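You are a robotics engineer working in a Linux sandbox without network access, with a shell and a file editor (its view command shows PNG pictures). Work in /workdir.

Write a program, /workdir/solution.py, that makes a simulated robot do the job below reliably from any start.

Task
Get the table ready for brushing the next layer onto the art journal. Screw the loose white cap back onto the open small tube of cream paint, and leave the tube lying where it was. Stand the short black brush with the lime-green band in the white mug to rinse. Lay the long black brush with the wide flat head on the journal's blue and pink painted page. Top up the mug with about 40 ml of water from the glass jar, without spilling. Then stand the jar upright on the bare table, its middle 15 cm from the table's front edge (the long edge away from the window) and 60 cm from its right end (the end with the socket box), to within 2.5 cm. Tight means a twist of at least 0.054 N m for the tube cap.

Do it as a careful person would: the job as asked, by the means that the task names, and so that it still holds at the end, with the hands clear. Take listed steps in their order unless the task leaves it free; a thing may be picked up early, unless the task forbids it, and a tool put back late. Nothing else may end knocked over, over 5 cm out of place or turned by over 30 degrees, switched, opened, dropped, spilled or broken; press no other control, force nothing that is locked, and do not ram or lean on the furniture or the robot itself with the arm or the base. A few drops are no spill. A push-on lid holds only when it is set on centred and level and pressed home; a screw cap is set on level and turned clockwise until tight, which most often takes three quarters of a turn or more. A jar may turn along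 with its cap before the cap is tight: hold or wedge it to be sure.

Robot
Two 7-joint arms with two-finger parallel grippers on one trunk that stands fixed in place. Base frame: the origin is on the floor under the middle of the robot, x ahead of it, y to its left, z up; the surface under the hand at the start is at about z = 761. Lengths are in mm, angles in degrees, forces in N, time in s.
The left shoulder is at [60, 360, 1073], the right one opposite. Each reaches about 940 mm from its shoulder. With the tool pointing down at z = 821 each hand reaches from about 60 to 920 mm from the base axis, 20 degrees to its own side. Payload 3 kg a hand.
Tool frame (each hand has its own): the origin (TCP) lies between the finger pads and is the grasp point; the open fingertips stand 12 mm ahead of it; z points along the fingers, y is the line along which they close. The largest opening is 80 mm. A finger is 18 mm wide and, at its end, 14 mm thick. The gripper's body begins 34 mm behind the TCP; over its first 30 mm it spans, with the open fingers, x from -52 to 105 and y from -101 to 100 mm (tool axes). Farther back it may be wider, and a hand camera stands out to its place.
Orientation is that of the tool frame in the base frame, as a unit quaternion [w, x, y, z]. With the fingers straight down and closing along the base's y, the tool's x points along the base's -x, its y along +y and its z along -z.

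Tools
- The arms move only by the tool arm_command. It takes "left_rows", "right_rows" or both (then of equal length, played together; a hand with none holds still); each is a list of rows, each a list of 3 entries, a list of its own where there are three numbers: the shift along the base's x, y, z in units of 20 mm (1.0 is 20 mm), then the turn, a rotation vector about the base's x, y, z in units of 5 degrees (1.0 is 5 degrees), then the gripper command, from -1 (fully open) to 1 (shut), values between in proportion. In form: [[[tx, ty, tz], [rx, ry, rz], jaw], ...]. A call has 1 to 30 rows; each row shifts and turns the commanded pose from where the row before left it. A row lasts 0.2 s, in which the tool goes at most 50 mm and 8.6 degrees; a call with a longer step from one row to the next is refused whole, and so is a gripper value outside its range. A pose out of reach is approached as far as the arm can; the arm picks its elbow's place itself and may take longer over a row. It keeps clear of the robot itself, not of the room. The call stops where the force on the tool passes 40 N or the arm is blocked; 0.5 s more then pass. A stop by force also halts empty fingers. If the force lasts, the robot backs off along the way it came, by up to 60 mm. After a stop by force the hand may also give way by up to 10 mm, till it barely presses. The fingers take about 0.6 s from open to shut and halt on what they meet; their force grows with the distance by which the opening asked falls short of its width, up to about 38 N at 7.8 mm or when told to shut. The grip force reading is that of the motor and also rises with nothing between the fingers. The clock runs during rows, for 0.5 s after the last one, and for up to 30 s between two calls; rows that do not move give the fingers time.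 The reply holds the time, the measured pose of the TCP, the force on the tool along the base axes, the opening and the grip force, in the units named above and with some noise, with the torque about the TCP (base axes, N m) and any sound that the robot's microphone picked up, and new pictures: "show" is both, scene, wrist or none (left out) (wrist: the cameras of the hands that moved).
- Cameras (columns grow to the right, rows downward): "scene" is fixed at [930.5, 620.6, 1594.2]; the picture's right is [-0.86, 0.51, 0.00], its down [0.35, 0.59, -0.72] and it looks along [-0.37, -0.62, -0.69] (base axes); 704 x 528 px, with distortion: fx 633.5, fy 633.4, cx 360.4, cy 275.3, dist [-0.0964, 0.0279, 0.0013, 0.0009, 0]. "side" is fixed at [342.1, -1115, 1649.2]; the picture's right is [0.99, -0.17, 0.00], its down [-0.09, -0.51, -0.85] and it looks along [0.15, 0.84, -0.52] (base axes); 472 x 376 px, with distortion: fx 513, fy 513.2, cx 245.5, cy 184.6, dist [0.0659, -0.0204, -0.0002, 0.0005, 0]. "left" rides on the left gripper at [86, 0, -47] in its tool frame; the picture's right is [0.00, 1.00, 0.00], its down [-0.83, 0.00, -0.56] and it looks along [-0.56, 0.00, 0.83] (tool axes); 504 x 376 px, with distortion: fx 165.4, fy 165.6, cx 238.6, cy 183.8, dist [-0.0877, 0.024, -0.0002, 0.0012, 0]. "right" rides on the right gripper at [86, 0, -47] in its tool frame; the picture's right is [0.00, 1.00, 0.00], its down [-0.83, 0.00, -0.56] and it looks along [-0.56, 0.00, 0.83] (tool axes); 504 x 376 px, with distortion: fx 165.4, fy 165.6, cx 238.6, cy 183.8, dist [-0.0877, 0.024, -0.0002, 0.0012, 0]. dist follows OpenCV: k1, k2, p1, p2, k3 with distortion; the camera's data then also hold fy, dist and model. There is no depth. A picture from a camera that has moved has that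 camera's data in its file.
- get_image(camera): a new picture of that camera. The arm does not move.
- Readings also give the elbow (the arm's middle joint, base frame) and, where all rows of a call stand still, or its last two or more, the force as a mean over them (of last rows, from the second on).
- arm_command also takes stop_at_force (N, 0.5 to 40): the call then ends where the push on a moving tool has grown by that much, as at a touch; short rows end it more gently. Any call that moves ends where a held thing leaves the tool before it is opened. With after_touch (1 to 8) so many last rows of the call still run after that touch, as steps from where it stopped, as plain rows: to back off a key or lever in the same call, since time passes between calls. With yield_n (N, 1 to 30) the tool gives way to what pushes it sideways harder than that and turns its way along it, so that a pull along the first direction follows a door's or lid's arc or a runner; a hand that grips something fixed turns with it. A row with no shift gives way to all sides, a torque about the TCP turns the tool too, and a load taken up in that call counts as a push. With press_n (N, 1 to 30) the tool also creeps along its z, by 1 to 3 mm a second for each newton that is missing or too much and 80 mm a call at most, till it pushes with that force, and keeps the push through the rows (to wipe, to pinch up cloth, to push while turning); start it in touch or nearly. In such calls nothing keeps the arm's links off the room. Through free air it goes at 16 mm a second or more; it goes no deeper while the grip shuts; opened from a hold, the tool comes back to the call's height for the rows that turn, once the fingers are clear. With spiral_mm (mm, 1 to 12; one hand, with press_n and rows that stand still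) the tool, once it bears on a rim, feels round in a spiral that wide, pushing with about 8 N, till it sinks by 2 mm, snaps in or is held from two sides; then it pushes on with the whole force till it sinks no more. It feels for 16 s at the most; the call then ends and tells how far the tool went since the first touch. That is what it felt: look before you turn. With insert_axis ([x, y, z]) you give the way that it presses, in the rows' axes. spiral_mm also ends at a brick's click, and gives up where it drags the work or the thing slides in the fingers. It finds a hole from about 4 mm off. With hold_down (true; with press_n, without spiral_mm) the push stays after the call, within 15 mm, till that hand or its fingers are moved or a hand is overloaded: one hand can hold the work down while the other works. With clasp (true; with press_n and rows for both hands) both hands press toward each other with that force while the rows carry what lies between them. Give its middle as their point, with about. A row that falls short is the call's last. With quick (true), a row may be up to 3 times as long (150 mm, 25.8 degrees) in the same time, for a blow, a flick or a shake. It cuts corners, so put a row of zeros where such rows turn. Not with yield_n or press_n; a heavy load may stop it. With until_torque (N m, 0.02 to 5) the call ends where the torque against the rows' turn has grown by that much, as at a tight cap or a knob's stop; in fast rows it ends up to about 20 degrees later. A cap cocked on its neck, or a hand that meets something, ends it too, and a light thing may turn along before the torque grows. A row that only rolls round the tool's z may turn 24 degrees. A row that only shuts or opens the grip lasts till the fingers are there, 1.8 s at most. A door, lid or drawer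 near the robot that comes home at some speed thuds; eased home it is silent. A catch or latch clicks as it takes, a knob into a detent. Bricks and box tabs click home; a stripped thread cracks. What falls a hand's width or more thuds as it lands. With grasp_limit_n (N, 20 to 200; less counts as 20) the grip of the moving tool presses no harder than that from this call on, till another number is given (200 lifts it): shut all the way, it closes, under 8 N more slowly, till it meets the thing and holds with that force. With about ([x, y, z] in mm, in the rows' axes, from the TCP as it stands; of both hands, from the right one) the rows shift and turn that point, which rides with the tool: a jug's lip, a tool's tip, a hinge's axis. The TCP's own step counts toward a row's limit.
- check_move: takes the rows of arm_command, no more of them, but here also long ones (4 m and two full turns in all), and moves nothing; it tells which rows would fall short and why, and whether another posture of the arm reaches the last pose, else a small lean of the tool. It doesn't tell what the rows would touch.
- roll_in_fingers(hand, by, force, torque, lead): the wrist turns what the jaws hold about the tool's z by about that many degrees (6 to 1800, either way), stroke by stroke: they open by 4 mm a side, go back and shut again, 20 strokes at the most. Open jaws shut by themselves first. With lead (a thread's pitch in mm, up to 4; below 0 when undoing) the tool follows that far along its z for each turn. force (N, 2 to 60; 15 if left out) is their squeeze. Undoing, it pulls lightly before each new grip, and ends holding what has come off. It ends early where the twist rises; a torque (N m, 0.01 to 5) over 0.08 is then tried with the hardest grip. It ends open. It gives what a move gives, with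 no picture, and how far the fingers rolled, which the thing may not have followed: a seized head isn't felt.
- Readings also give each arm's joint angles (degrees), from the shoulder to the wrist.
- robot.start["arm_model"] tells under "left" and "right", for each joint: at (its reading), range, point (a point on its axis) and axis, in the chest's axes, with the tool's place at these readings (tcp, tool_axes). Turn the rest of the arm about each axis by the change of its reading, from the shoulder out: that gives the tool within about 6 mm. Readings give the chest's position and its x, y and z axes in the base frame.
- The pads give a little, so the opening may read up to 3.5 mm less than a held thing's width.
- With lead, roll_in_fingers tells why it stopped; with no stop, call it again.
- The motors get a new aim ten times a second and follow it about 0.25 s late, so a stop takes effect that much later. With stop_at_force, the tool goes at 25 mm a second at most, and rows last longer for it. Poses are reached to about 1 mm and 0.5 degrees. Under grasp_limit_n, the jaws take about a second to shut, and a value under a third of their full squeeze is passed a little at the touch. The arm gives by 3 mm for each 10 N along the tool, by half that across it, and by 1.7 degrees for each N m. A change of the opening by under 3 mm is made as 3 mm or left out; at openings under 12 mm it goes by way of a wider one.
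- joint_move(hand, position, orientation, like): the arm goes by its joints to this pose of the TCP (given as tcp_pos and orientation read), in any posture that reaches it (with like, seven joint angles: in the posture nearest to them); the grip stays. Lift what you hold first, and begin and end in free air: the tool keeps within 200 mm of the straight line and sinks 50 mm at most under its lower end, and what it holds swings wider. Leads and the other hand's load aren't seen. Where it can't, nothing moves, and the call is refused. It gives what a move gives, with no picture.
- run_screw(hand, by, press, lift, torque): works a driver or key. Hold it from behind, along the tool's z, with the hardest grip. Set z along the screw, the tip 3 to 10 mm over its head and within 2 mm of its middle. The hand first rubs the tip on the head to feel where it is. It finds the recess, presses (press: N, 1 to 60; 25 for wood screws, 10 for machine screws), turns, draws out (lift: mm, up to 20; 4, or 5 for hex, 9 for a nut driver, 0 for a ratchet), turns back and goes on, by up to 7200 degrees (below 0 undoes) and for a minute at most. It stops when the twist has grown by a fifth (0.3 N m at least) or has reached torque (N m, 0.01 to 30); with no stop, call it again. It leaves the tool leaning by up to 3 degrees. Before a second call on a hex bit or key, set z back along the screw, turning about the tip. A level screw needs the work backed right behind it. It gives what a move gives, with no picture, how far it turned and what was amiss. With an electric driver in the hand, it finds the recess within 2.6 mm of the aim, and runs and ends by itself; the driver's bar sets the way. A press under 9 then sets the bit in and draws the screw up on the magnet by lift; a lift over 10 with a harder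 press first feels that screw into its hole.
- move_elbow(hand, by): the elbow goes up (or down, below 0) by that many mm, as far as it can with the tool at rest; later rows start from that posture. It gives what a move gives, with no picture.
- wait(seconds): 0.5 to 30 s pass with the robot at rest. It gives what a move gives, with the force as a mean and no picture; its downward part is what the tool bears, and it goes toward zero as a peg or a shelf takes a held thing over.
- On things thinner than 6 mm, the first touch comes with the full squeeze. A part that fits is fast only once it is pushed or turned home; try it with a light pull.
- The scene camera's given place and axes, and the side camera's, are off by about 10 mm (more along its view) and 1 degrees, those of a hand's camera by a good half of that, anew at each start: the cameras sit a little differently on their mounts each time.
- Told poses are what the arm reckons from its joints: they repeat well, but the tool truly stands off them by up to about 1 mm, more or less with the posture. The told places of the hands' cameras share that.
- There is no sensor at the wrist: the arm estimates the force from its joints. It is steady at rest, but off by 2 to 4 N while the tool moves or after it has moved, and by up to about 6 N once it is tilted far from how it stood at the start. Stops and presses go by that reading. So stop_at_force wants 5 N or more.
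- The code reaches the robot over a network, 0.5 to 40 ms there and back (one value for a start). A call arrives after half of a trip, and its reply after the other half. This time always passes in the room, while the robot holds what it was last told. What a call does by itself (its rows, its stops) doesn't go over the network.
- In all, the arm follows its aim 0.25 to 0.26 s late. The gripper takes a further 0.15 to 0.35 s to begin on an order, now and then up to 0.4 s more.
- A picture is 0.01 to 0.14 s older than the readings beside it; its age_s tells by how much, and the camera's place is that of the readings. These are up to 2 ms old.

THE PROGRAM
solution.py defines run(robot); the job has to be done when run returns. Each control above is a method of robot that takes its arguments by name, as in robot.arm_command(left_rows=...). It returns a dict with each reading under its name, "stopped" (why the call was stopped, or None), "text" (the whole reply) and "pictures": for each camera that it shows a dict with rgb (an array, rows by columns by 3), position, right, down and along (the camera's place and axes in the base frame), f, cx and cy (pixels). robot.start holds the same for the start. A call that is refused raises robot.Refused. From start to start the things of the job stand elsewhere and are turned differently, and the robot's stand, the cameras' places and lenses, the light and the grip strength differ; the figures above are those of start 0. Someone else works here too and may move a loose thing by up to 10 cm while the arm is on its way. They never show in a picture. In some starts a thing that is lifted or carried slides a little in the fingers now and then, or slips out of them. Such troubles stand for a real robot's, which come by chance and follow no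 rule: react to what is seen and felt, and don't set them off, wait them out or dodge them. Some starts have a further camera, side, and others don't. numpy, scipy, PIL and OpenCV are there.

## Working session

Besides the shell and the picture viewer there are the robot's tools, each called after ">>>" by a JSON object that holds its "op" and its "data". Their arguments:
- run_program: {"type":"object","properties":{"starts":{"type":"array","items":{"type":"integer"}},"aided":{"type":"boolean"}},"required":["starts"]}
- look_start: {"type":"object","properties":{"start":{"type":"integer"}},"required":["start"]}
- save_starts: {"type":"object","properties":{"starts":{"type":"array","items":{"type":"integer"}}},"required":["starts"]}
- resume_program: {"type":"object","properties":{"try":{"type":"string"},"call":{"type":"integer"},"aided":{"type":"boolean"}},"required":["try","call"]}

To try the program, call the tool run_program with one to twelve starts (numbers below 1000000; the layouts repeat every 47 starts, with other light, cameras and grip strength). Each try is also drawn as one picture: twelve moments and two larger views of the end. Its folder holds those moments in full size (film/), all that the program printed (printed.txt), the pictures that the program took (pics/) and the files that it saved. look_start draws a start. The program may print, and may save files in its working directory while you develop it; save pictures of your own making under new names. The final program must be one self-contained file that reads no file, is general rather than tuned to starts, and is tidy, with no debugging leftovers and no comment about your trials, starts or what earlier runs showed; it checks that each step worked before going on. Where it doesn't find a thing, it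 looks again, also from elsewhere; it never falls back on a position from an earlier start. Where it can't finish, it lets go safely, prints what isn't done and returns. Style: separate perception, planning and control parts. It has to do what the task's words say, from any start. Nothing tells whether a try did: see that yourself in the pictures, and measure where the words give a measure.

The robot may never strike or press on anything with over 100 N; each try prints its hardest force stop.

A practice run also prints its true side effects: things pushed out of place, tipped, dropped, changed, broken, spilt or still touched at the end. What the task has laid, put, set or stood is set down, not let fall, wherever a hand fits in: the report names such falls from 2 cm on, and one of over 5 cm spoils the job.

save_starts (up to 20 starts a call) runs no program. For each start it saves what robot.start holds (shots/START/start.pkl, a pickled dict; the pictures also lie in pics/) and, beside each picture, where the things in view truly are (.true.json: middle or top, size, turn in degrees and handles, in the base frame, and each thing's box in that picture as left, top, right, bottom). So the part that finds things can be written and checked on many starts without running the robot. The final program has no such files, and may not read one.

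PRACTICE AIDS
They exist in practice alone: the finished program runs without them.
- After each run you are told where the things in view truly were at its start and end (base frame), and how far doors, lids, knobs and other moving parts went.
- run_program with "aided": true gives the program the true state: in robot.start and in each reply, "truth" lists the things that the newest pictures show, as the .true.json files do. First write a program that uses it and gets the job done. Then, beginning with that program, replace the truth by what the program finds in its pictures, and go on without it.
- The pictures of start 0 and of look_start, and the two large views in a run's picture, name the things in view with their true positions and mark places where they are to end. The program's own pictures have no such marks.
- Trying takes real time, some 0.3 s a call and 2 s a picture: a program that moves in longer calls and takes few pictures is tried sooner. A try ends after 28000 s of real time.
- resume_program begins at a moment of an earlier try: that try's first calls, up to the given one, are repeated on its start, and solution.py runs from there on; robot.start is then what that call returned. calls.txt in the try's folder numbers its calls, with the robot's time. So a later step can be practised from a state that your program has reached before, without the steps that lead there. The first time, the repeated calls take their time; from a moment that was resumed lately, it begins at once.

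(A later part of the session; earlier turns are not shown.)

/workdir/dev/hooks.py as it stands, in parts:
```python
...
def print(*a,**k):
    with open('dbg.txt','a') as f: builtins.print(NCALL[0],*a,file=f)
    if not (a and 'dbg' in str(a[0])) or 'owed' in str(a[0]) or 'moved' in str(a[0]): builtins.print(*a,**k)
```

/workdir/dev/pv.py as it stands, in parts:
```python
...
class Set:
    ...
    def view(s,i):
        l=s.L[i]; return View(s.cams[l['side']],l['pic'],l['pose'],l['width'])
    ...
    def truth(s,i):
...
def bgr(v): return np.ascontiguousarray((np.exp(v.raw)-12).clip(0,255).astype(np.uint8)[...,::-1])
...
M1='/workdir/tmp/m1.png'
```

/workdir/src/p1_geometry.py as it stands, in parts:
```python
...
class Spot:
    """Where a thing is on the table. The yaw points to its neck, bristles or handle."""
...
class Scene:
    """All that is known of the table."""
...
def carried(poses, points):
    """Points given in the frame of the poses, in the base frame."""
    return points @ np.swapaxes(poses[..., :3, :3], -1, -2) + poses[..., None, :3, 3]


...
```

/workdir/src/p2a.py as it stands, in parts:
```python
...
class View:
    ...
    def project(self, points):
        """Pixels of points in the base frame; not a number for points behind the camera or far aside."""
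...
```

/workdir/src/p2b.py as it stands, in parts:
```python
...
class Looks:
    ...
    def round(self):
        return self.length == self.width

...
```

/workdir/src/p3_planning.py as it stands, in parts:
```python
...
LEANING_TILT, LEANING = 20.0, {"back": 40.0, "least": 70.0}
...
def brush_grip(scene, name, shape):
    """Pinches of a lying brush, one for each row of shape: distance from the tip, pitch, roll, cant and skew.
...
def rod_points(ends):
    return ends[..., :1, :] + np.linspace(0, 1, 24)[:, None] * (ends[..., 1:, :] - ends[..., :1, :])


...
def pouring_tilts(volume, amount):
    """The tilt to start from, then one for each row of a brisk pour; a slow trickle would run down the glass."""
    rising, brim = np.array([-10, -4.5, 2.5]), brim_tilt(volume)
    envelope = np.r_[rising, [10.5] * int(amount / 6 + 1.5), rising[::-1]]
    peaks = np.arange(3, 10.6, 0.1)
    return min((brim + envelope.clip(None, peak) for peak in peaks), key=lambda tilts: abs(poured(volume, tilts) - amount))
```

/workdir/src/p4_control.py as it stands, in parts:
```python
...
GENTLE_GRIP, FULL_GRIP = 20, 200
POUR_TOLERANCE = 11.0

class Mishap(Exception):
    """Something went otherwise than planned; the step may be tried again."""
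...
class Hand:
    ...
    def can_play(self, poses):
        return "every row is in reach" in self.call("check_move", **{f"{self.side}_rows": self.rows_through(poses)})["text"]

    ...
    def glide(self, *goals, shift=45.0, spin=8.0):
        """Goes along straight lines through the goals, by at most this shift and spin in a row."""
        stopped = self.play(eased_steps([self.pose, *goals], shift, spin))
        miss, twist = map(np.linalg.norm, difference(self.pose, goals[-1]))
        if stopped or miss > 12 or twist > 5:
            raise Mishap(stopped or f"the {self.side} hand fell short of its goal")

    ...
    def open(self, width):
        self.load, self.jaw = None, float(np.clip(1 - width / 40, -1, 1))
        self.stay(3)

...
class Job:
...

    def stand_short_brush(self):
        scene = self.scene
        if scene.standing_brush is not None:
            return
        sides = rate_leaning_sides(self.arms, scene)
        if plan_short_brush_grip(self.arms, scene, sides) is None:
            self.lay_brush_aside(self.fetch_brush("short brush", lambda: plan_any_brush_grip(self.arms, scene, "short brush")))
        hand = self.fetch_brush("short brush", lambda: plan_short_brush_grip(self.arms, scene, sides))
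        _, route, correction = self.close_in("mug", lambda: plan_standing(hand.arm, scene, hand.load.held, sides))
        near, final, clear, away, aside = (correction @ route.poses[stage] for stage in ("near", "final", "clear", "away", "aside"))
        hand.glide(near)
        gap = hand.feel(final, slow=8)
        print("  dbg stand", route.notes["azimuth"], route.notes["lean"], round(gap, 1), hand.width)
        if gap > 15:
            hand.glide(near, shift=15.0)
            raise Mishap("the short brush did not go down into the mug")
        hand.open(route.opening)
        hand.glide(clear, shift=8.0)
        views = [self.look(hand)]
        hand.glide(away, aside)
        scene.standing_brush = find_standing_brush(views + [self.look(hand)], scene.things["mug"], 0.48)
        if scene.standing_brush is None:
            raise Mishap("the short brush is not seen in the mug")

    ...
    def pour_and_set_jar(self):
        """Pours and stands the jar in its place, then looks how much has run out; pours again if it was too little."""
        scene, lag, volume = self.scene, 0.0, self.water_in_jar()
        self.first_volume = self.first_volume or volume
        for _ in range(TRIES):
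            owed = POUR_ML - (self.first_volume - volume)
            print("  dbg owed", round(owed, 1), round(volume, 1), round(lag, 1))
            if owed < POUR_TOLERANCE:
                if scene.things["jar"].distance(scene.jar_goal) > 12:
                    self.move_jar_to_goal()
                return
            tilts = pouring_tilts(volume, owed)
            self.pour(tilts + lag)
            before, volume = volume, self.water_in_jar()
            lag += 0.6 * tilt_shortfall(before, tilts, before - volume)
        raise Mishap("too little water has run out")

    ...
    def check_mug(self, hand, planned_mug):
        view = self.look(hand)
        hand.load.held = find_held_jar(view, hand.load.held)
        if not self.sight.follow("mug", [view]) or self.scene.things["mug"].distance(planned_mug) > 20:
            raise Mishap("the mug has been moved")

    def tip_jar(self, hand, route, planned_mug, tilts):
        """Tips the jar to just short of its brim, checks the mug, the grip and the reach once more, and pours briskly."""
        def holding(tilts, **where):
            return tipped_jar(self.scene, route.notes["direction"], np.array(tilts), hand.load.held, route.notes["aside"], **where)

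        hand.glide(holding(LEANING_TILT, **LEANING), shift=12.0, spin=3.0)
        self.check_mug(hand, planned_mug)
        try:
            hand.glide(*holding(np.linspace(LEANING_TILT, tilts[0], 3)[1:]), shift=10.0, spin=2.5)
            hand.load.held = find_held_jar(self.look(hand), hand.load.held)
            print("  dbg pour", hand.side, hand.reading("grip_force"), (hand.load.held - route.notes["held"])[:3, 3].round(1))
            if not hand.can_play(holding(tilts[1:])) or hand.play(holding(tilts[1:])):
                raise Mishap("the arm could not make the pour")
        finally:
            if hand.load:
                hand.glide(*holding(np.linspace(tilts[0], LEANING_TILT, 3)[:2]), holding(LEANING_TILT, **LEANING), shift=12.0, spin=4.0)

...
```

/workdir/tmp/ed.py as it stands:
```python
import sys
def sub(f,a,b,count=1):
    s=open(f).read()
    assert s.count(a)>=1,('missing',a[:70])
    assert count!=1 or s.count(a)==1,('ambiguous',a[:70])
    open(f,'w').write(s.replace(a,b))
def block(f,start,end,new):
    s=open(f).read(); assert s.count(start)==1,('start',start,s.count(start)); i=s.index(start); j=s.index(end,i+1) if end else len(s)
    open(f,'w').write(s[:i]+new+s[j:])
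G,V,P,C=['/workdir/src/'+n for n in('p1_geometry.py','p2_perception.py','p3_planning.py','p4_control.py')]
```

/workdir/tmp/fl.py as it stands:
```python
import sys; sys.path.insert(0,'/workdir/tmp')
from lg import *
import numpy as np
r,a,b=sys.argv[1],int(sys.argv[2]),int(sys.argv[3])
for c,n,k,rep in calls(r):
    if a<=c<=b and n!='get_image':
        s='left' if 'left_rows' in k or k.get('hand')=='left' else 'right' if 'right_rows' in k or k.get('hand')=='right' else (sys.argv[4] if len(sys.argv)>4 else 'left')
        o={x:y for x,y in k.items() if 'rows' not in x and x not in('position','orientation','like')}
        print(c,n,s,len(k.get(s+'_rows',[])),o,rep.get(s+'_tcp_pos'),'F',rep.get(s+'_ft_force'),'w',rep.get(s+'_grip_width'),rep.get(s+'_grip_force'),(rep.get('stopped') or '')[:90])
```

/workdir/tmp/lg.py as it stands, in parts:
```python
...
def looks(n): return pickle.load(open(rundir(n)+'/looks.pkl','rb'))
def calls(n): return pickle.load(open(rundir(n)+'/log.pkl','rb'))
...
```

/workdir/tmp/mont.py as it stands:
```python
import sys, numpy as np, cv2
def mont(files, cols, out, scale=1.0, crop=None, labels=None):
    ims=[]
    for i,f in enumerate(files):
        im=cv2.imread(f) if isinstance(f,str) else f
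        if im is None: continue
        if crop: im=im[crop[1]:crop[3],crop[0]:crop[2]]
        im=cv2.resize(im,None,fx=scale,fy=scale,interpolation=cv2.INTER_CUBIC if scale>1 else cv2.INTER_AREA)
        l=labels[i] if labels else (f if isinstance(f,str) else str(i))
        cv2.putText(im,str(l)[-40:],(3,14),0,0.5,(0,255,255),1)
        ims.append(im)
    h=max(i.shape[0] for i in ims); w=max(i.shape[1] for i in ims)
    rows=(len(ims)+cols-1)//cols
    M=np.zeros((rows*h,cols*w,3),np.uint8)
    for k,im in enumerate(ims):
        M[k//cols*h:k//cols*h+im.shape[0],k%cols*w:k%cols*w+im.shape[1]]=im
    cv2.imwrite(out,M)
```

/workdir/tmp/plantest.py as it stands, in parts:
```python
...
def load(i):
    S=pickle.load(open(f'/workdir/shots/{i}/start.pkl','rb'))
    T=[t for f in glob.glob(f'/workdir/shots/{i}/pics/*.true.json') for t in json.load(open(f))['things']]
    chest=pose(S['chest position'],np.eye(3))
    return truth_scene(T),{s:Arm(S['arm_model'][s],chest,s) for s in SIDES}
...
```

```bash
cd /workdir && python - <<'E'
import sys; sys.path.insert(0,'tmp')
from ed import *
sub(C,'''        hand.glide(holding(LEANING_TILT, **LEANING), shift=12.0, spin=3.0)
        self.check_mug(hand, planned_mug)
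''','''        seat = np.linalg.inv(hand.load.held)
        hand.glide(holding(LEANING_TILT, **LEANING), shift=12.0, spin=3.0)
        self.check_mug(hand, planned_mug)
''')
sub(C,'''            if not hand.can_play(holding(tilts[1:]))''','''            if not -2.5 < (np.linalg.inv(hand.load.held) - seat)[2, 3] < 1.8:
                raise Mishap("the jar has swivelled between the pads")
            if not hand.can_play(holding(tilts[1:]))''')
sub(C,"POUR_TOLERANCE = 11.0","POUR_TOLERANCE, LEAST_POUR = 8.0, 14.0")
sub(C,"tilts = pouring_tilts(volume, owed)","tilts = pouring_tilts(volume, max(owed, LEAST_POUR))")
E
sed -n '/def pour_and_set_jar/,/def water_in_jar/p' src/p4_control.py; grep -n "joint_move was refused" -B3 -A3 runs/032_start11/dbg.txt; python tmp/fl.py 32_11 94 104 left | cut -c1-200; python tmp/fl.py 32_11 195 202 left | cut -c1-200; cat tmp/exp_spill.py
```

```text
    def pour_and_set_jar(self):
        """Pours and stands the jar in its place, then looks how much has run out; pours again if it was too little."""
        scene, lag, volume = self.scene, 0.0, self.water_in_jar()
        self.first_volume = self.first_volume or volume
        for _ in range(TRIES):
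            owed = POUR_ML - (self.first_volume - volume)
            print("  dbg owed", round(owed, 1), round(volume, 1), round(lag, 1))
            if owed < POUR_TOLERANCE:
                if scene.things["jar"].distance(scene.jar_goal) > 12:
                    self.move_jar_to_goal()
                return
            tilts = pouring_tilts(volume, max(owed, LEAST_POUR))
            self.pour(tilts + lag)
            before, volume = volume, self.water_in_jar()
            lag += 0.6 * tilt_shortfall(before, tilts, before - volume)
        raise Mishap("too little water has run out")

    def water_in_jar(self):
10-94   dbg roll 463.0 2.5 the twist at the wrist rose to the torque asked for
11-121   dbg gap -0.3 [-0.  0. -0.]
12-122   dbg short brush right [ 90.   -12.     0.     4.55  20.  ] w 8.8 rise 0.1
13:127 trouble: joint_move was refused: it found no way there; nothing moved
14-184   dbg found page [667.5  22.    1.4] 0.62
15-184   dbg found mug [914.7  -5.6   0. ] 0.68
16-184   dbg found jar [ 818.8 -266.8    0. ] 0.54
94 roll_in_fingers right 0 {'hand': 'right', 'by': 720, 'force': 20, 'torque': 0.1, 'lead': 3.0} [431.0, 60.0, 956.9] F [0.1, 1.1, 0.0] w 53.5 0.1 the twist at the wrist rose to the torque asked for
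95 arm_command right 3 {} [431.0, 60.1, 956.9] F [0.1, 1.1, 0.0] w 70.3 0.0 
96 arm_command right 1 {} [431.8, 59.6, 997.2] F [0.4, 0.8, -0.6] w 70.3 0.0 
97 arm_command right 6 {} [430.8, 60.1, 1090.5] F [-0.5, 1.0, -1.5] w 70.3 0.0 
98 joint_move right 0 {'hand': 'right'} [349.5, -530.4, 1110.8] F [1.9, 0.6, 0.7] w 70.3 0.0 
99 arm_command left 30 {} [444.8, 75.0, 837.8] F [1.9, -0.9, -0.7] w 38.8 18.6 
100 arm_command left 5 {} [449.0, 78.8, 830.8] F [1.0, -1.8, -1.2] w 38.8 18.6 
101 arm_command left 11 {'stop_at_force': 6.0} [448.7, 79.3, 789.7] F [0.1, -1.4, -1.4] w 38.8 18.9 
102 arm_command left 13 {'stop_at_force': 6.0} [448.7, 78.9, 776.8] F [2.5, -2.0, 0.6] w 38.8 18.8 stopped in row 12 (left hand): the force on the tool changed by as much as was asked; the 
103 arm_command left 3 {} [448.7, 78.9, 776.8] F [2.2, -2.0, 0.8] w 66.1 0.1 
104 arm_command left 5 {} [448.6, 79.2, 830.2] F [1.7, -1.6, -2.4] w 66.1 0.1 
195 wait left 0 {'seconds': 0.5} [347.4, -250.0, 816.3] F [2.1, -2.1, -0.3] w 22.4 0.0 
197 arm_command left 3 {} [348.4, -249.8, 791.7] F [1.4, -2.1, 0.1] w 22.4 0.0 
198 arm_command left 15 {'stop_at_force': 5.0} [348.2, -250.4, 774.7] F [2.1, -1.3, 4.0] w 22.8 0.1 
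199 arm_command left 3 {'grasp_limit_n': 20} [348.0, -250.6, 774.8] F [0.8, -1.1, 1.4] w 13.6 0.0 stopped in row 1 (left hand): the force on the tool passed its limit at 40 N (the readings
200 arm_command left 3 {} [348.0, -250.7, 774.8] F [0.7, -1.4, 0.5] w 4.5 20.6 
201 arm_command left 6 {} [348.4, -250.4, 814.7] F [2.1, -1.3, 0.1] w 4.5 20.0 
202 arm_command left 11 {} [348.3, -250.1, 1091.5] F [2.8, -2.5, 0.9] w 4.5 19.8 
_tj=tipped_jar; _pour=Job.tip_jar
def pour2(self,hand,route,mug,tilts):
    global tipped_jar
    sh=hand.arm.shoulder; m=self.scene.things['mug'].point(0.)
    off=-heading(route.notes["direction"])*85+UP*15
    d=lambda p:np.linalg.norm((p-sh)[:2]); off=off-unit((m-sh)*[1,1,0])*max(0,d(m+off)-d(m))
    tipped_jar=lambda *a,**k: shifted(_tj(*a,**k),off)
    try: _pour(self,hand,route,mug,tilts)
    finally: tipped_jar=_tj
Job.tip_jar=pour2
POUR_TOLERANCE=25
import builtins
def print(*a,**k):
    if a and 'found' in str(a[0]) and 'dbg' in str(a[0]): return
    builtins.print(*a,**k)
def _run(robot):
    global ATTEMPTS
    ATTEMPTS=3
    job=Job(robot); job.persist(job.pour_and_set_jar)
```

```bash
cd /workdir && sed -n 120,132p runs/032_start11/calls.txt; python - <<'E'
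import sys; sys.path.insert(0,'/workdir/dev')
from pv import *
for c,n,k,r in calls('32_11'):
    if 122<c<134: print(c,n,{a:np.round(b,2) if a!='hand' else b for a,b in k.items() if 'rows' not in a and a!='camera'},r.get('right_tcp_pos'),r.get('right_joint angles'))
E
grep -h "trouble" runs/03[012]_start*/dbg.txt | sed -E 's/^[0-9]+ //' | sort | uniq -c | sort -rn; sed -n '/^def leaning_brush/,/^def plan_brush_grip/p' src/p3_planning.py
```

```text
120 252.4 s arm_command
121 253.9 s arm_command
122 255.7 s arm_command
123 258.9 s arm_command
124 263.8 s joint_move
125 264.9 s joint_move
126 271.0 s joint_move
127 272.9 s arm_command
128 274.4 s arm_command
129 276.5 s arm_command
130 279.2 s arm_command
131 280.7 s arm_command
132 281.6 s arm_command
123 arm_command {} [863.6, -155.4, 817.3] [13.7, 67.5, 1.8, 52.2, -5.1, 47.8, -188.4]
124 arm_command {} [737.9, -187.9, 1090.7] [12.1, 22.1, 3.0, 87.6, -2.9, 62.7, -189.2]
126 joint_move {'hand': 'right', 'position': array([ 350.1, -530. , 1111. ]), 'like': array([-30.38, -40.29,  -0.  , 149.67,  -0.  ,  70.63, -10.39]), 'orientation': array([0.  , 0.17, 0.98, 0.  ])} [350.0, -529.5, 1111.2] [-30.3, -40.3, 0.0, 149.6, 0.0, 70.8, -10.5]
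129 joint_move {'hand': 'right', 'position': array([ 350.1, -530. , 1111. ]), 'like': array([-30.38, -40.29,  -0.  , 149.67,  -0.  ,  70.63, -10.39]), 'orientation': array([0.  , 0.17, 0.98, 0.  ])} [350.1, -529.5, 1111.1] [-30.3, -40.2, 0.0, 149.6, 0.0, 70.8, -10.5]
130 joint_move {'hand': 'right', 'position': array([ 408.5, -248. , 1091. ]), 'like': array([ 137.02,   47.15, -130.82,  140.9 ,   33.01,   83.97,  -13.37]), 'orientation': array([-0.06,  0.  ,  1.  ,  0.  ])} [408.4, -247.8, 1091.0] [135.0, 48.9, -129.6, 140.7, 34.6, 85.1, -15.0]
131 arm_command {} [408.3, -247.9, 908.4] [121.5, 34.8, -101.4, 150.9, 43.8, 59.7, -16.2]
132 arm_command {} [408.1, -248.3, 817.5] [97.2, 31.1, -71.8, 150.4, 52.3, 45.5, -20.8]
133 arm_command {'stop_at_force': np.float64(6.0)} [408.1, -248.3, 790.9] [89.9, 33.6, -63.3, 149.0, 57.4, 43.6, -24.3]
     15 trouble: there is no safe way to lay the tube down
     13 trouble: the tube slipped out of the fingers
      9 trouble: there is no safe way for the cap
      7 trouble: the short brush slipped out of the fingers
      4 trouble: the cap slipped out of the fingers
      3 trouble: the long brush slipped out of the fingers
      1 trouble: there is no safe way for the tube
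      1 trouble: the short brush is no longer where it was
      1 trouble: the short brush did not go down into the mug
      1 trouble: the long brush is no longer where it was
      1 trouble: the jar slid in the fingers
      1 trouble: the jar had to be stood down on the way
      1 trouble: the fingers met something on the way to the jar
      1 trouble: joint_move was refused: it found no way there; nothing moved
def leaning_brush(scene, azimuth, lean):
    """The tip and the end of the short brush in the mug, with its tip near the wall that it leans away from."""
    foot = scene.things["mug"].point(TABLE + MUG_FLOOR + 3) - heading(azimuth) * (MUG_BORE - 13)
    axis = heading(azimuth) * np.sin(np.radians(lean))[..., None] + UP * np.cos(np.radians(lean))[..., None]
    return np.stack([foot, foot + axis * BRUSH_LENGTH["short brush"]], -2)


def standing_options(arm, scene, held, azimuth_costs):
    """Ways to stand the held short brush in the mug; azimuth_costs rates the sides that it may lean to."""
    index, lean, spin = combinations(np.arange(len(azimuth_costs)), [31.0, 24, 17, 11], np.arange(0.0, 360, 15))
    azimuth = index * 360.0 / len(azimuth_costs)
    ends = leaning_brush(scene, azimuth, lean)
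    down, along = unit(ends[:, 0] - ends[:, 1]), unit(held[0] - held[1])
    across = unit(np.array([0.0, 1, 0]) - along * along[1])
    level = np.einsum("nij,nj->ni", turn(down, spin), heading(azimuth + 90))
    axes = np.stack([down, level, np.cross(down, level)], -1) @ np.stack([along, across, np.cross(along, across)])
    finals = pose(ends[:, 0] - axes @ held[0], axes)
    centred = scene.things["mug"].point(TABLE + MUG_HEIGHT + 20) - ends[:, 0]
    near, clear = shifted(finals, centred), shifted(finals, -32 * axes[..., 2])
    inward = axes[..., 1] * np.sign(((arm.shoulder - ends[:, 1]) * axes[..., 1]).sum(1, keepdims=True))
    poses = {"entry": overhead(arm, near, TABLE + TRAVEL_HEIGHT + 30), "near": near, "final": finals,
             "clear": clear, "away": shifted(clear, UP * 90), "aside": shifted(clear, UP * 100 + inward * [80, 80, 0])}
    cost = azimuth_costs[index] + (31 - lean) / 10 + np.where(axes[:, 2, 2] > -0.1, np.inf, 1.5 * (1 + axes[:, 2, 2]))
    return Options(arm, poses, cost, 30, "final", np.tile(rod_points(held), (len(cost), 1, 1)), ("entry", "near"),
                   {"ends": ends, "azimuth": azimuth, "lean": lean})


def plan_standing(arm, scene, held, azimuth_costs, relief=None):
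    relief = relief or Relief(scene, ["short brush"])
    return cheapest([feasible_routes(standing_options(arm, scene, held, azimuth_costs), relief)])


def plan_brush_grip(arms, scene, name, from_tip, cost_of, sequel, skews=(0.0,)):
```

```bash
cd /workdir && grep -n "did not go down" -B6 -A3 runs/032_start21/dbg.txt | cut -c1-150; grep -n "met something" -B10 -A8 runs/032_start20/dbg.txt | cut -c1-150
```

```text
26-259   dbg cap [-0.2  0.   1.1] 6.7
27-261   STOP 261 roll_in_fingers the twist at the wrist rose to the torque asked for
28-261   dbg roll 461.0 2.5 the twist at the wrist rose to the torque asked for
29-287   dbg gap -0.2 [-0.  1.  0.]
30-288   dbg short brush left [152.   0.   0.   0.   0.] w 5.3 rise 0.0
31-298   dbg stand 30.0 31.0 15.9 4.6
32:299 trouble: the short brush did not go down into the mug
33-306 trouble: the short brush slipped out of the fingers
34-350   dbg found page [ 667.8  122.  -178.8] 0.6
35-350   dbg found mug [815.3   8.7   0. ] 0.65
21-228   dbg found page [667.2 123.1   1.4] 0.61
22-228   dbg found mug [932.   41.6   0. ] 0.7
23-228   dbg found jar [817.5 -88.7   0. ] 0.48
24-228   dbg found tube [428.7 180.1  -0.8] 0.8
25-228   dbg found long brush [ 634.9 -205.5  -52.9] 0.66
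26-241   dbg gap -0.6 [0. 0. 0.]
27-242   dbg long brush right [110.   0.   0.   0.   0.] w 9.4 rise 0.0
28-268   dbg touch 4.6
29-292   dbg levels [76.9 76.6 76.3]
30-292   dbg owed 40.0 247.7 0.0
31:307 trouble: the fingers met something on the way to the jar
32-351   dbg found page [ 667.3  122.9 -178.6] 0.58
33-351   dbg found mug [932.   41.3   0. ] 0.7
34-351   dbg found jar [817.5 -88.7   0. ] 0.47
35-351   dbg found tube [428.6 180.1  -0.5] 0.8
36-351   dbg found long brush [664.1 128.1  24.4] 0.52
37-373   dbg levels [77.  76.7 76.1]
38-373   dbg owed 40.0 247.7 0.0
39-399   dbg pour left 35.4 [ 2.  -1.4 -0.7]
```

```bash
cd /workdir && python tmp/fl.py 32_21 286 307 left | cut -c1-190; python tmp/fl.py 32_20 300 308 left | cut -c1-190; cat > tmp/t54.py <<'E'
import sys; sys.path.insert(0,'/workdir/dev')
from pv import *
S=Set('32_21'); ims=[]
for i,l in enumerate(S.L):
    if 288<l['call']<300:
        ims.append(bgr(S.view(i))); t=S.truth(i)['lime-banded brush']; print(l['call'],carried(np.linalg.inv(l['pose']),np.array([t['centre']],float)).round(),t.get('tilt'))
cv2.imwrite(M1,np.hstack(ims))
E
python tmp/t54.py
```

```text
286 arm_command left 3 {} [581.8, 19.6, 790.0] F [0.7, -0.6, -0.5] w 22.3 0.0 
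287 arm_command left 16 {'stop_at_force': 5.0} [581.8, 19.8, 773.6] F [0.2, -1.9, -1.6] w 22.1 0.1 stopped in row 16 (left hand): the force on the tool changed by as much as was asked; the 
288 arm_command left 3 {'grasp_limit_n': 20} [581.7, 19.7, 773.6] F [0.1, -2.2, -2.1] w 5.3 16.8 
289 arm_command left 6 {} [582.1, 20.2, 813.4] F [0.6, -2.1, 0.9] w 5.3 16.7 
290 arm_command left 11 {} [582.7, 20.3, 1091.1] F [1.5, -0.7, -2.0] w 4.6 16.0 
291 joint_move left 0 {'hand': 'left'} [713.0, 107.3, 1121.1] F [1.5, 0.2, -1.8] w 4.6 15.8 
292 wait left 0 {'seconds': 0.5} [712.9, 107.1, 1121.2] F [1.6, 0.1, -1.9] w 4.6 16.0 
294 arm_command left 7 {} [876.4, 43.7, 1012.6] F [0.9, -0.6, -1.1] w 4.6 15.9 
295 wait left 0 {'seconds': 0.5} [876.4, 44.1, 1012.9] F [0.9, -0.7, -1.0] w 4.6 15.5 
297 arm_command left 1 {} [876.4, 44.2, 1012.7] F [0.7, -0.5, -0.9] w 4.6 15.2 
298 arm_command left 23 {'stop_at_force': 6.0} [858.5, 34.3, 921.2] F [0.4, 0.1, 0.7] w 4.6 15.0 stopped in row 23 (left hand): the force on the tool changed by as much as was asked; the 
299 arm_command left 9 {} [876.6, 43.4, 1012.5] F [2.1, 0.3, -2.4] w 4.6 15.1 
300 arm_command left 8 {} [713.2, 108.0, 1090.6] F [1.2, -0.4, -2.3] w 4.6 15.5 
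301 joint_move left 0 {'hand': 'left'} [346.8, -149.8, 1091.0] F [0.5, -0.8, -0.9] w 4.4 15.4 
302 arm_command left 7 {} [345.7, -149.9, 903.6] F [0.5, 0.5, 0.1] w 4.4 15.0 
303 arm_command left 2 {} [347.3, -150.3, 814.1] F [1.2, 0.0, -0.3] w 4.6 15.8 
304 arm_command left 8 {'stop_at_force': 6.0} [347.5, -150.0, 787.6] F [-0.2, -0.2, 0.5] w 4.8 16.7 
305 arm_command left 12 {'stop_at_force': 6.0} [346.7, -150.1, 779.4] F [0.7, -1.6, -0.8] w 0.0 0.0 stopped in row 8 (left hand): the held thing left the tool; the commanded pose is now the 
306 wait left 0 {'seconds': 1.5} [346.9, -149.8, 779.3] F [0.6, -1.6, -0.8] w 0.0 22.1 
307 arm_command left 12 {} [346.2, -149.8, 1091.1] F [0.5, -0.7, -1.8] w 0.0 21.4 
301 arm_command left 5 {} [761.5, -79.8, 860.6] F [2.3, 3.0, 0.2] w 79.6 0.0 
302 wait left 0 {'seconds': 0.5} [761.5, -79.7, 860.3] F [1.1, 2.8, -0.1] w 79.6 0.1 
304 arm_command left 2 {} [773.6, -81.0, 856.1] F [-0.9, 1.0, -2.4] w 79.6 0.0 
305 arm_command left 10 {'stop_at_force': 6.0} [809.1, -88.5, 847.6] F [3.4, 0.5, -2.0] w 79.6 0.1 
306 arm_command left 7 {'stop_at_force': 6.0} [810.9, -88.4, 846.4] F [1.8, 0.5, -1.3] w 79.6 0.1 stopped in row 5 (left hand): the force on the tool changed by as much as was asked; the c
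307 arm_command left 6 {} [763.5, -79.7, 859.1] F [-1.2, 1.5, -0.3] w 79.6 0.1 
308 arm_command left 12 {} [653.5, -11.3, 1091.4] F [-0.4, 2.7, -2.5] w 79.6 0.1 
293 [[-51.   1.  43.]] 71
296 [[-50.   0.  42.]] 90
```

View /workdir/tmp/m1.png

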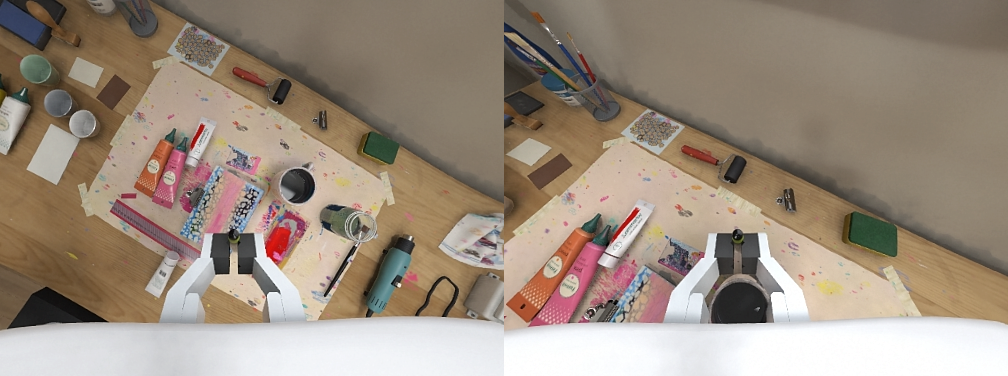

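```bash
cd /workdir && sed -n '/^def brush_grip(/,/^def plan_laying_aside/p' src/p3_planning.py; sed -n '/^def plan_laying_aside/,/^def leaning_brush/p' src/p3_planning.py; sed -n '/^def plan_brush_grip/,/^def jar_grips/p' src/p3_planning.py; sed -n 58,88p src/p2b.py; grep -n "BRUSH_" src/p1_geometry.py; cat > tmp/t55.py <<'E'
import sys; sys.path.insert(0,'/workdir/dev')
from pv import *
import re
for d in sorted(glob.glob('/workdir/runs/03[012]_start*')):
    r=os.path.basename(d); r=str(int(r[:3]))+'_'+r.split('start')[1]
    txt=open(d+'/dbg.txt').read(); L=looks(r); line=[]
    for m in re.finditer(r'(\d+) +dbg (short|long) brush (\w+) \[(.*)\] w (\S+)',txt):
        c0=int(m.group(1)); name={'short':'lime-banded brush','long':'wide flat brush'}[m.group(2)]; o=[]
        for l in L:
            if c0<l['call']<c0+14 and 'close_in' in l['where'] and 'fetch_brush' not in l['where'] and 'pour_and_set_jar' not in l['where'] and l['width']<20:
                T=[t for t in l['truth'] or [] if t['name']==name]
                if T: o.append(carried(np.linalg.inv(l['pose']),np.array([T[0]['centre']],float))[0][[0,2]].round().astype(int).tolist())
        if o: line.append(f"{m.group(2)} {[round(float(x)) for x in m.group(4).split()][:3]} w{m.group(5)} {o[0]} {o[-1]}")
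    print(r,' | '.join(line))
E
python tmp/t55.py
```

```text
def brush_grip(scene, name, shape):
    """Pinches of a lying brush, one for each row of shape: distance from the tip, pitch, roll, cant and skew.

    Also gives where the brush's tip and end then are in the tool frame, and the way to a close journal edge.
    """
    brush, length, radius = scene.things[name], BRUSH_LENGTH[name], BRUSH_RADIUS[name]
    reach, pitch, roll, cant, skew = shape.T
    page = scene.things["page"]
    floor = TABLE + PAGE_HEIGHT * on_page(page, brush.point(0.0))
    opening = brush_opening(np.abs(skew).max())
    axes = turn(brush.along, cant) @ tool_axes(brush.yaw, pitch, roll)
    lowest = (finger_points(opening) @ np.swapaxes(axes, 1, 2))[..., 2].min(1)
    upward = turn(brush.along, cant) @ UP
    position = brush.point(floor + radius, length / 2 - reach) + upward * ((0.8 - radius - lowest) / upward[:, 2])[:, None]
    held = carried(np.linalg.inv(pose(position, axes)), brush.point(floor + radius, [length / 2, -length / 2]))
    outward = heading(brush.yaw + 90) * np.sign((page.point(0.0) - position) @ heading(brush.yaw + 90))[:, None]
    along, gaps = combinations([-FINGER_HALF_WIDTH, FINGER_HALF_WIDTH], np.arange(0, 30, 0.25))
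    blocked = on_page(page, position[:, None] + along[:, None] * brush.along + gaps[:, None] * outward[:, None], 1.0)
    slack = np.where(blocked & (floor == TABLE), gaps, np.inf).min(1) - FINGER_THICKNESS - radius
    squeeze = (opening / 2 - radius - 0.45 * slack).clip(0, opening / 2 - radius + 0.5)
    return pose(position - outward * squeeze[:, None], turn(UP, skew) @ axes), held, outward * (squeeze > 2)[:, None]


def brush_opening(skew):
    return 22.0 + 0.4 * abs(skew)


def brush_grip_options(arm, scene, name, from_tip, cost_of, skew):
    shape = np.stack(combinations(from_tip, [0.0, -12, 12, -22, 22, -30, 30, -37, 37, -44, 44], [0.0, 180],
                                  np.array([0.0, -1.3, 1.3]) * BRUSH_RADIUS[name], [skew]), -1)
    grips, held, _ = brush_grip(scene, name, shape)
    riding_up = (np.abs(shape[:, 1]) > 15) * ((np.abs(shape[:, 1]) + abs(skew) - 60).clip(0) / 15) ** 2
    cost = cost_of(shape[:, 0]) + (shape[:, 1] / 25) ** 2 + np.abs(shape[:, 3]) / 4 + (skew / 20) ** 2 + riding_up
    return Options(arm, descent(arm, grips, shifted(grips, UP * 40)), cost, brush_opening(skew), "final",
                   notes={"held": held, "shape": shape})


def rod_points(ends):
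    return ends[..., :1, :] + np.linspace(0, 1, 24)[:, None] * (ends[..., 1:, :] - ends[..., :1, :])


def brush_hull(name, held):
    """Points round a held brush, in the tool frame."""
    return (rod_points(held)[:, None] + points_at(0, [-2.6, 2.6], [-1.6, 1.6]) * BRUSH_RADIUS[name]).reshape(-1, 3)


def plan_laying(arm, scene, name, held, middles, yaws, cost):
    """Lays a held brush level with its middle at one of the given points."""
    along = unit(held[0] - held[1])
    across = unit(np.array([0.0, 1, 0]) - along * along[1])
    normal = np.cross(along, across)
    sign = -np.sign(normal[2])
    axes = turn(UP, yaws) @ np.stack([along, across * sign, normal * sign])
    finals = pose(middles + UP * BRUSH_RADIUS[name] - axes @ held.mean(0), axes)
    lowest = carried(finals, finger_points(10))[..., 2].min(1)
    finals = shifted(finals, UP * (middles[:, 2] + 0.8 - lowest).clip(0)[:, None])
    options = Options(arm, descent(arm, finals, shifted(finals, UP * 40)), cost, 24, "final",
                      np.tile(rod_points(held), (len(cost), 1, 1)), ("entry", "above", "near", "final"),
                      {"middle": middles, "yaw": yaws})
    return cheapest([feasible_routes(options, Relief(scene, [name]))])


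def plan_laying_aside(arm, scene, name, held):
def plan_laying_aside(arm, scene, name, held):
    """Lays a brush on the bare table near the robot, where it is easy to take again."""
    yaw, x, y = combinations([0.0, 30, -30, 60, -60, 90, -90], [40.0, 0], [0.0, 60, -60, -120])
    middles = scene.jar_goal.point(TABLE) + np.stack([x, y, 0 * x], -1)
    footprints = middles[:, None] + np.linspace(-125, 125, 14)[:, None] * heading(yaw)[:, None]
    cost = np.where(Relief(scene, [name]).is_free(footprints), np.abs(yaw) / 90 + np.abs(y) / 100, np.inf)
    return plan_laying(arm, scene, name, held, middles, yaw, cost)


def plan_laying_on_page(arm, scene, held):
    page = scene.things["page"]
    slant, flip, aside = combinations([27.0, -27, 15, -15, 0], [0.0, 180], [0.0, -15, 15])
    middles = page.point(TABLE + PAGE_HEIGHT) + aside[:, None] * heading(page.yaw + 90)
    cost = (27 - np.abs(slant)) / 20 + np.abs(aside) / 10
    return plan_laying(arm, scene, "long brush", held, middles, page.yaw + slant + flip, cost)


def plan_head_touch(arms, scene):
    """Lowers the shut fingers onto the ferrule of the laid long brush, which settles its head flat."""
    brush, relief = scene.things["long brush"], Relief(scene, ["long brush"])
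    swerve, pitch, roll = combinations(np.arange(0.0, 360, 45), [0.0, 10, 20, 32], [0.0, 180])
    axes = tool_axes(brush.yaw + swerve, pitch, roll)
    tips = np.array([[x, 0, FINGER_TIP] for x in (-FINGER_HALF_WIDTH, FINGER_HALF_WIDTH)]) @ np.swapaxes(axes, 1, 2)
    contact = np.where(pitch[:, None] > 0, tips[np.arange(len(tips)), tips[..., 2].argmin(1)], tips.mean(1))
    finals = pose(brush.point(TABLE + PAGE_HEIGHT + 4, BRUSH_LENGTH["long brush"] / 2 - 25) - contact, axes)
    cost = pitch / 15 * (1 + 2 * (swerve % 180 > 0))
    return cheapest(feasible_routes(Options(arm, descent(arm, finals, shifted(finals, UP * 26)), cost, 0, "final"), relief)
                    for arm in arms.values())


def leaning_brush(scene, azimuth, lean):
def plan_brush_grip(arms, scene, name, from_tip, cost_of, sequel, skews=(0.0,)):
    """The cheapest pinch of a brush, given a planner for what is then done with it."""
    relief = Relief(scene, [name])
    routes = [route for arm in arms.values() for skew in skews
              for route in feasible_routes(brush_grip_options(arm, scene, name, from_tip, cost_of, skew), relief, size=250)]
    return with_sequel(routes, lambda route: (route.side, *route.notes["shape"]),
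                       lambda route: sequel(arms[route.side], route.notes["held"]))


def plan_short_brush_grip(arms, scene, azimuth_costs):
    """Takes the short brush near the end of its handle, so that it can be stood in the mug."""
    relief = Relief(scene, ["short brush"])
    return plan_brush_grip(arms, scene, "short brush", [152.0, 140, 162], lambda reach: abs(reach - 152) / 15,
                           lambda arm, held: plan_standing(arm, scene, held, azimuth_costs, relief))


def plan_any_brush_grip(arms, scene, name):
    """Takes an awkwardly placed brush wherever the fingers fit, to lay it aside."""
    return plan_brush_grip(arms, scene, name, [90.0, 70, 50, 30, 110, 130, 150], lambda reach: ((reach - 90) / 40) ** 2,
                           lambda arm, held: plan_laying_aside(arm, scene, name, held), (0, 20, -20, 35, -35, 48, -48, 60, -60))


def plan_long_brush_grip(arms, scene):
    return plan_brush_grip(arms, scene, "long brush", [110.0, 85, 135, 60, 160, 185], lambda reach: ((reach - 110) / 35) ** 2,
                           lambda arm, held: plan_laying_on_page(arm, scene, held), (0, 20, -20, 35, -35))


def jar_grips(yaw, pitch):
def handle_cue(eye, along, radii, height, gap):
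    radii = np.interp(along, *radii)
    return flanks(eye, points_at(along, 0, height), radii, radii, DARK, gap, 2.0)


def lime_band_cues(eye, gap, stop, height=4.5):
    """The short brush's handle, from its end up to the stop."""
    band = points_at([-80, -77, -74], 0, height)
    return [handle_cue(eye, np.linspace(-66, stop, 12), ([-87, 15, 42], [2.8, 4.6, 4.2]), height, gap),
            Cue(band, band + X_AXIS * 17, LIME), border(points_at(-70.5, 0, height + 1.5), X_AXIS, LIME, gap, 0.3)]


def short_brush_cues(eye, gap):
    return lime_band_cues(eye, gap, 38) + [border(points_at(42, [-1, 1], 7), X_AXIS, DARK, gap, 0.5),
                                           Cue(points_at(83, [-2, 2], 5), points_at(60, [-1, 1], 6), PINK, 0.5)]


def long_brush_cues(eye, gap):
    along = np.r_[np.linspace(-110, -2, 12), 34, 41, 48]
    head = points_at(109, [-6, -2, 2, 6], 7)
    return [handle_cue(eye, along, ([-115, -10, 53], [3, 5.8, 5]), 6, gap),
            border(points_at([-115, 53], 0, 8), np.outer([-1, 1], X_AXIS), DARK, gap, 0.7),
            Cue(np.vstack([head, head]), np.vstack([head - X_AXIS * 16, head + X_AXIS * 17]), DARK)]


def mug_cues(eye, gap):
    outward = ring(1, 0, 40)
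    return [Cue(ring(MUG_BORE - gap, MUG_HEIGHT, 40), ring(MUG_BORE + min(gap, 2), MUG_HEIGHT, 40), DARK, 2.0),
            Cue(outward * 26 + UP * MUG_HEIGHT, ring(MUG_BORE + 2, MUG_HEIGHT, 40), DARK)]


35:BRUSH_LENGTH = {"short brush": 174.0, "long brush": 230.0}
36:BRUSH_RADIUS = {"short brush": 3.5, "long brush": 5.0}
30_0 short [152, 0, 0] w4.6 [-59, 9] [-59, 9] | long [110, 0, 0] w11.0 [14, 6] [14, 6]
30_1 short [152, 0, 0] w5.7 [-57, 8] [-57, 8] | long [110, 0, 0] w11.0 [15, 7] [14, 7]
30_2 short [152, 0, 0] w5.8 [-58, 8] [-58, 7] | long [110, 0, 0] w10.6 [15, 6] [15, 6]
30_3 short [152, 12, 180] w5.8 [56, 20] [56, 20] | long [110, 0, 0] w11.1 [16, 6] [15, 6]
30_4 short [152, 0, 0] w5.8 [-59, 7] [-59, 6] | long [110, -12, 0] w11.0 [10, 11] [11, 10]
30_5 
30_6 short [152, 0, 0] w4.8 [-59, 10] [-59, 10] | long [85, -12, 0] w10.5 [37, 16] [36, 16]
30_8 short [152, 0, 0] w5.8 [-57, 10] [-57, 10] | long [110, 0, 0] w11.0 [16, 6] [15, 6]
31_10 short [152, 0, 0] w5.4 [-59, 9] [-58, 9] | long [110, 0, 0] w10.2 [12, 6] [12, 6]
31_11 
31_12 short [152, 12, 180] w4.8 [57, 22] [58, 22] | long [110, 0, 0] w10.6 [14, 6] [14, 6]
31_13 short [152, 12, 0] w5.4 [-57, 23] [-57, 23] | long [110, 0, 0] w10.9 [14, 7] [14, 7]
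31_14 short [152, 0, 0] w4.7 [-59, 12] [-59, 12] | long [110, 0, 0] w10.5 [14, 6] [14, 7]
31_15 short [152, 0, 0] w5.3 [-59, 9] [-60, 9] | long [110, 0, 0] w10.9 [14, 8] [14, 7]
31_16 short [152, 0, 0] w5.0 [-58, 8] [-58, 7] | long [110, -12, 0] w10.8 [10, 14] [10, 14]
31_17 short [152, 0, 0] w5.9 [-58, 8] [-58, 7] | long [60, -12, 180] w10.8 [-56, 20] [-55, 20]
31_5 short [152, 12, 0] w4.9 [-54, 25] [-54, 26] | long [110, 0, 0] w11.1 [15, 9] [15, 9]
31_9 short [152, 0, 0] w5.0 [-56, 6] [-57, 6] | long [110, 0, 0] w10.9 [14, 6] [14, 6]
32_11 short [152, 22, 180] w4.5 [51, 34] [51, 35] | long [110, 0, 0] w10.5 [13, 7] [13, 7]
32_18 short [152, 0, 0] w5.7 [-57, 9] [-57, 9] | long [85, 0, 0] w10.7 [41, 6] [41, 7]
32_19 short [152, 0, 0] w5.8 [-57, 7] [-57, 7] | long [110, 0, 0] w11.2 [16, 8] [16, 8]
32_20 short [152, 12, 0] w5.9 [-56, 21] [-56, 22] | long [110, 0, 0] w9.4 [14, 7] [14, 8]
32_21 short [152, 0, 0] w5.3 [-51, 43] [-50, 42] | short [152, 0, 0] w5.8 [-59, 10] [-58, 10] | long [110, 0, 0] w10.8 [14, 7] [10, 10]
32_22 short [152, 0, 0] w5.5 [-58, 8] [-58, 8] | long [110, 0, 0] w9.0 [14, 5] [13, 5]
32_23 short [152, 0, 0] w5.5 [-58, 12] [-58, 12] | long [110, 0, 0] w11.0 [14, 7] [14, 7]
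32_24 short [152, 12, 180] w4.5 [57, 24] [59, 26] | long [60, -12, 180] w10.8 [-57, 22] [-58, 22]
32_25 short [152, 0, 0] w4.8 [-59, 9] [-60, 9] | long [135, 22, 180] w7.7 [13, 14] [14, 14]
32_26 short [152, 0, 0] w5.9 [-57, 9] [-57, 9] | long [85, -12, 0] w10.6 [36, 17] [36, 17]
32_27 short [152, 0, 0] w5.5 [-58, 7] [-59, 7] | long [110, 0, 0] w10.7 [15, 6] [14, 6]
32_7 short [152, 12, 0] w4.8 [-53, 23] [-54, 23] | long [85, -12, 180] w10.6 [-33, 15] [-33, 15]
```

```bash
cd /workdir && sed -n '/^class View/,/^def [a-z]/p' src/p2a.py | head -75; sed -n '/^def flanks/,/^def cap_cues/p' src/p2b.py | head -30; sed -n '/^def resting_frames/,/^def [a-z]/p' src/p2b.py
```

```text
class View:
    """A picture from a hand's camera, as logarithms of brightness, with the geometry to read it at 3D points."""

    def __init__(self, camera, picture, tool, opening):
        self.camera, self.tool, self.opening = camera, tool, opening
        self.matrix = np.array([[picture["f"], 0, picture["cx"]], [0, picture["fy"], picture["cy"]], [0, 0, 1.0]])
        self.distortion = np.array(picture["dist"], float)
        axes = np.transpose([picture["right"], picture["down"], picture["along"]])
        self.told = pose(picture["position"], Rotation.from_matrix(axes).as_matrix())
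        self.raw = np.log(picture["rgb"].astype(np.float32) + 12)
        self.adjust()

    def place(self, mount):
        self.pose = self.told @ pose(mount[:3], rotation(mount[3:]))
        self.centre = self.pose[:3, 3]

    def adjust(self):
        """Applies what is known of the camera, and blanks out the gripper."""
        self.place(self.camera.mount)
        self.image = np.dstack([self.raw - self.camera.cast, np.zeros(self.raw.shape[:2], np.float32)]).astype(np.float32)
        self.image[:2] = self.image[-2:] = self.image[:, :2] = self.image[:, -2:] = np.nan
        for side in (-1, 1):
            pad, link = ([(x, side * (self.opening / 2 + y), z) for x in (-11, 11) for y, z in outline]
                         for outline in (((-1, 13), (15, 13), (-1, -12), (19, -12)), ((2, -10), (19, -10), (10, -36), (42, -36))))
            self.blank(carried(self.tool, np.array(pad)))
            self.blank(carried(self.tool, np.array(link)))
        self.image[int(self.project(carried(self.tool, np.array([[14.0, 0, -33]])))[0, 1]) - 8:] = np.nan

    def outline_mask(self, points, margin=0):
        mask = np.zeros(self.raw.shape[:2], np.uint8)
        pixels = self.project(points).reshape(-1, 2)
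        pixels = pixels[np.isfinite(pixels[:, 0])]
        if len(pixels) > 2:
            hull = cv2.convexHull(np.rint(pixels).astype(np.int32))
            cv2.fillConvexPoly(mask, hull, 1)
            cv2.polylines(mask, [hull], True, 1, 2 * margin + 1)
        return mask > 0

    def blank(self, points, margin=4):
        self.image[self.outline_mask(points, margin)] = np.nan

    def project(self, points):
        """Pixels of points in the base frame; not a number for points behind the camera or far aside."""
        local = (points - self.centre) @ self.pose[:3, :3]
        depth = np.where(local[..., 2] > 0.35 * np.hypot(local[..., 0], local[..., 1]), local[..., 2], np.nan)
        x, y = local[..., 0] / depth, local[..., 1] / depth
        k1, k2, p1, p2, k3 = self.distortion
        r2 = x * x + y * y
        radial = 1 + r2 * (k1 + r2 * (k2 + r2 * k3))
        bent = np.stack([x * radial + 2 * p1 * x * y + p2 * (r2 + 2 * x * x), y * radial + p1 * (r2 + 2 * y * y) + 2 * p2 * x * y], -1)
        return bent * self.matrix.diagonal()[:2] + self.matrix[:2, 2]

    def bearings(self, pixels):
        """Directions of the pixels in the camera's own frame."""
        flat = cv2.undistortPointsIter(np.asarray(pixels, float).reshape(-1, 1, 2), self.matrix, self.distortion, None, None, (3, 40, 1e-9))
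        return np.hstack([flat[:, 0], np.ones((len(flat), 1))])

    def on_plane(self, bearings, z):
        rays = bearings @ self.pose[:3, :3].T
        return self.centre + rays * ((z - self.centre[2]) / rays[:, 2])[:, None]

    def colours(self, points):
        """The picture's colours at the points; not a number where they are hidden or out of view."""
        pixels = np.nan_to_num(self.project(points), nan=-9.0).astype(np.float32).reshape(-1, 2)
        padded = np.resize(pixels, (len(pixels) // 1000 + 1, 1000, 2))
        values = cv2.remap(self.image, padded, None, cv2.INTER_LINEAR, borderValue=(np.nan,) * 4)
        return values.reshape(-1, 4)[:len(pixels), :3].reshape(points.shape)

    def sharpness(self, points):
        """Pixels for each mm of a level surface at the points, in the worse direction."""
        offset = self.centre - points
        return self.matrix[0, 0] * offset[..., 2] / (offset ** 2).sum(-1)


def blurred(image, sigma):
def flanks(eye, centres, widths, depths, tone, gap, weight=1.0):
    """Both outlines of a rod as the eye sees them; its half width lies along y."""
    outward = unit(np.cross(centres[-1] - centres[0], centres - eye))
    reach = np.sqrt(widths ** 2 * outward[..., 1] ** 2 + depths ** 2 * (1 - outward[..., 1] ** 2))[..., None]
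    more, less = (np.concatenate([centres + outward * offset, centres - outward * offset], -2)
                  for offset in ((reach - gap).clip(0), reach + gap))
    return Cue(more, less, tone, weight)


def drum_outline(eye, radius, height):
    """The outline of an upright cylinder, and the level directions away from it."""
    outward = ring(1, 0, 32)
    facing = ((eye - outward * radius) * outward).sum(-1, keepdims=True) > 0
    return outward * radius + UP * height * ~facing, outward


def cap_cues(eye, gap):
def resting_frames(name, places, page):
    """Frames of a thing at places given as x, y and yaw. It may lie on the journal, and a brush may lean on it."""
    frames = pose(places * [1, 1, 0] + UP * TABLE, turn(UP, places[:, 2]))
    if page is None or name in ("page", "mug", "jar"):
        return frames
    along = np.linspace(-0.5, 0.5, 21) * BRUSH_LENGTH.get(name, 0.0)
    over = on_page(page, carried(frames.mean(0), np.outer(along, X_AXIS)), -2)
    if over[10] or not over.any():
        return shifted(frames, UP * PAGE_HEIGHT * over[10])
    edge = along[over][np.abs(along[over]).argmin()]
    slope = PAGE_HEIGHT / (edge + np.sign(edge) * along[-1])
    return frames @ pose(UP * abs(slope) * along[-1], turn(-Y_AXIS, np.degrees(slope)))


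def fitted(views, name, spot, page, steps=(3.0, 1.5, 0.7, 0.3)):
```

```bash
cd /workdir && cat > tmp/t56.py <<'E'
import sys; sys.path.insert(0,'/workdir/dev')
from pv import *
import re
warnings.simplefilter('ignore')
f='/workdir/tmp/heldbrush_set.pkl'
if not os.path.exists(f):
  D=[]
  for d in sorted(glob.glob('/workdir/runs/03[012]_start*')):
    r=os.path.basename(d); r=str(int(r[:3]))+'_'+r.split('start')[1]
    txt=open(d+'/dbg.txt').read(); S=None
    for m in re.finditer(r'(\d+) +dbg (short) brush (\w+) \[(.*)\] w (\S+)',txt):
        c0=int(m.group(1)); S=S or Set(r); shape=np.array([float(x) for x in m.group(4).split()])
        idx=[i for i,l in enumerate(S.L) if c0<l['call']<c0+14 and 'close_in' in l['where'] and 'fetch_brush' not in l['where'] and 'stand_short_brush' in l['where'] and l['width']<20]
        if not idx: continue
        sc=Scene(); sc.things={'short brush':Spot(600,-300,0),'page':Spot(667,122,0)}
        held=brush_grip(sc,'short brush',shape[None])[1][0]
        for i in idx:
            t=S.truth(i)['lime-banded brush']; c=carried(np.linalg.inv(S.L[i]['pose']),np.array([t['centre']],float))[0]
            D.append(dict(run=r,view=S.view(i),held=held,shape=shape,c=c))
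  pickle.dump(D,open(f,'wb'))
D=pickle.load(open(f,'rb'))
if __name__=='pv' and len(sys.argv)>1:
    ims=[]
    for d in D[::2]+D[-3:]:
        v=d['view']; im=bgr(v).copy()
        for p in v.project(carried(v.tool,rod_points(d['held'])[[0,6,23]])):
            if np.isfinite(p).all(): cv2.line(im,(int(p[0])-22,int(p[1])),(int(p[0])-14,int(p[1])),(0,0,255),1)
        im=im[60:340,195:285].copy(); cv2.putText(im,d['run'],(2,12),0,0.45,(0,255,255),1); ims.append(im)
    ims=ims[:32]; ims+=[0*ims[0]]*(32-len(ims))
    cv2.imwrite(M1,np.vstack([np.hstack(ims[i:i+16]) for i in (0,16)]))
E
python tmp/t56.py 1
```

```text
(no output)
```

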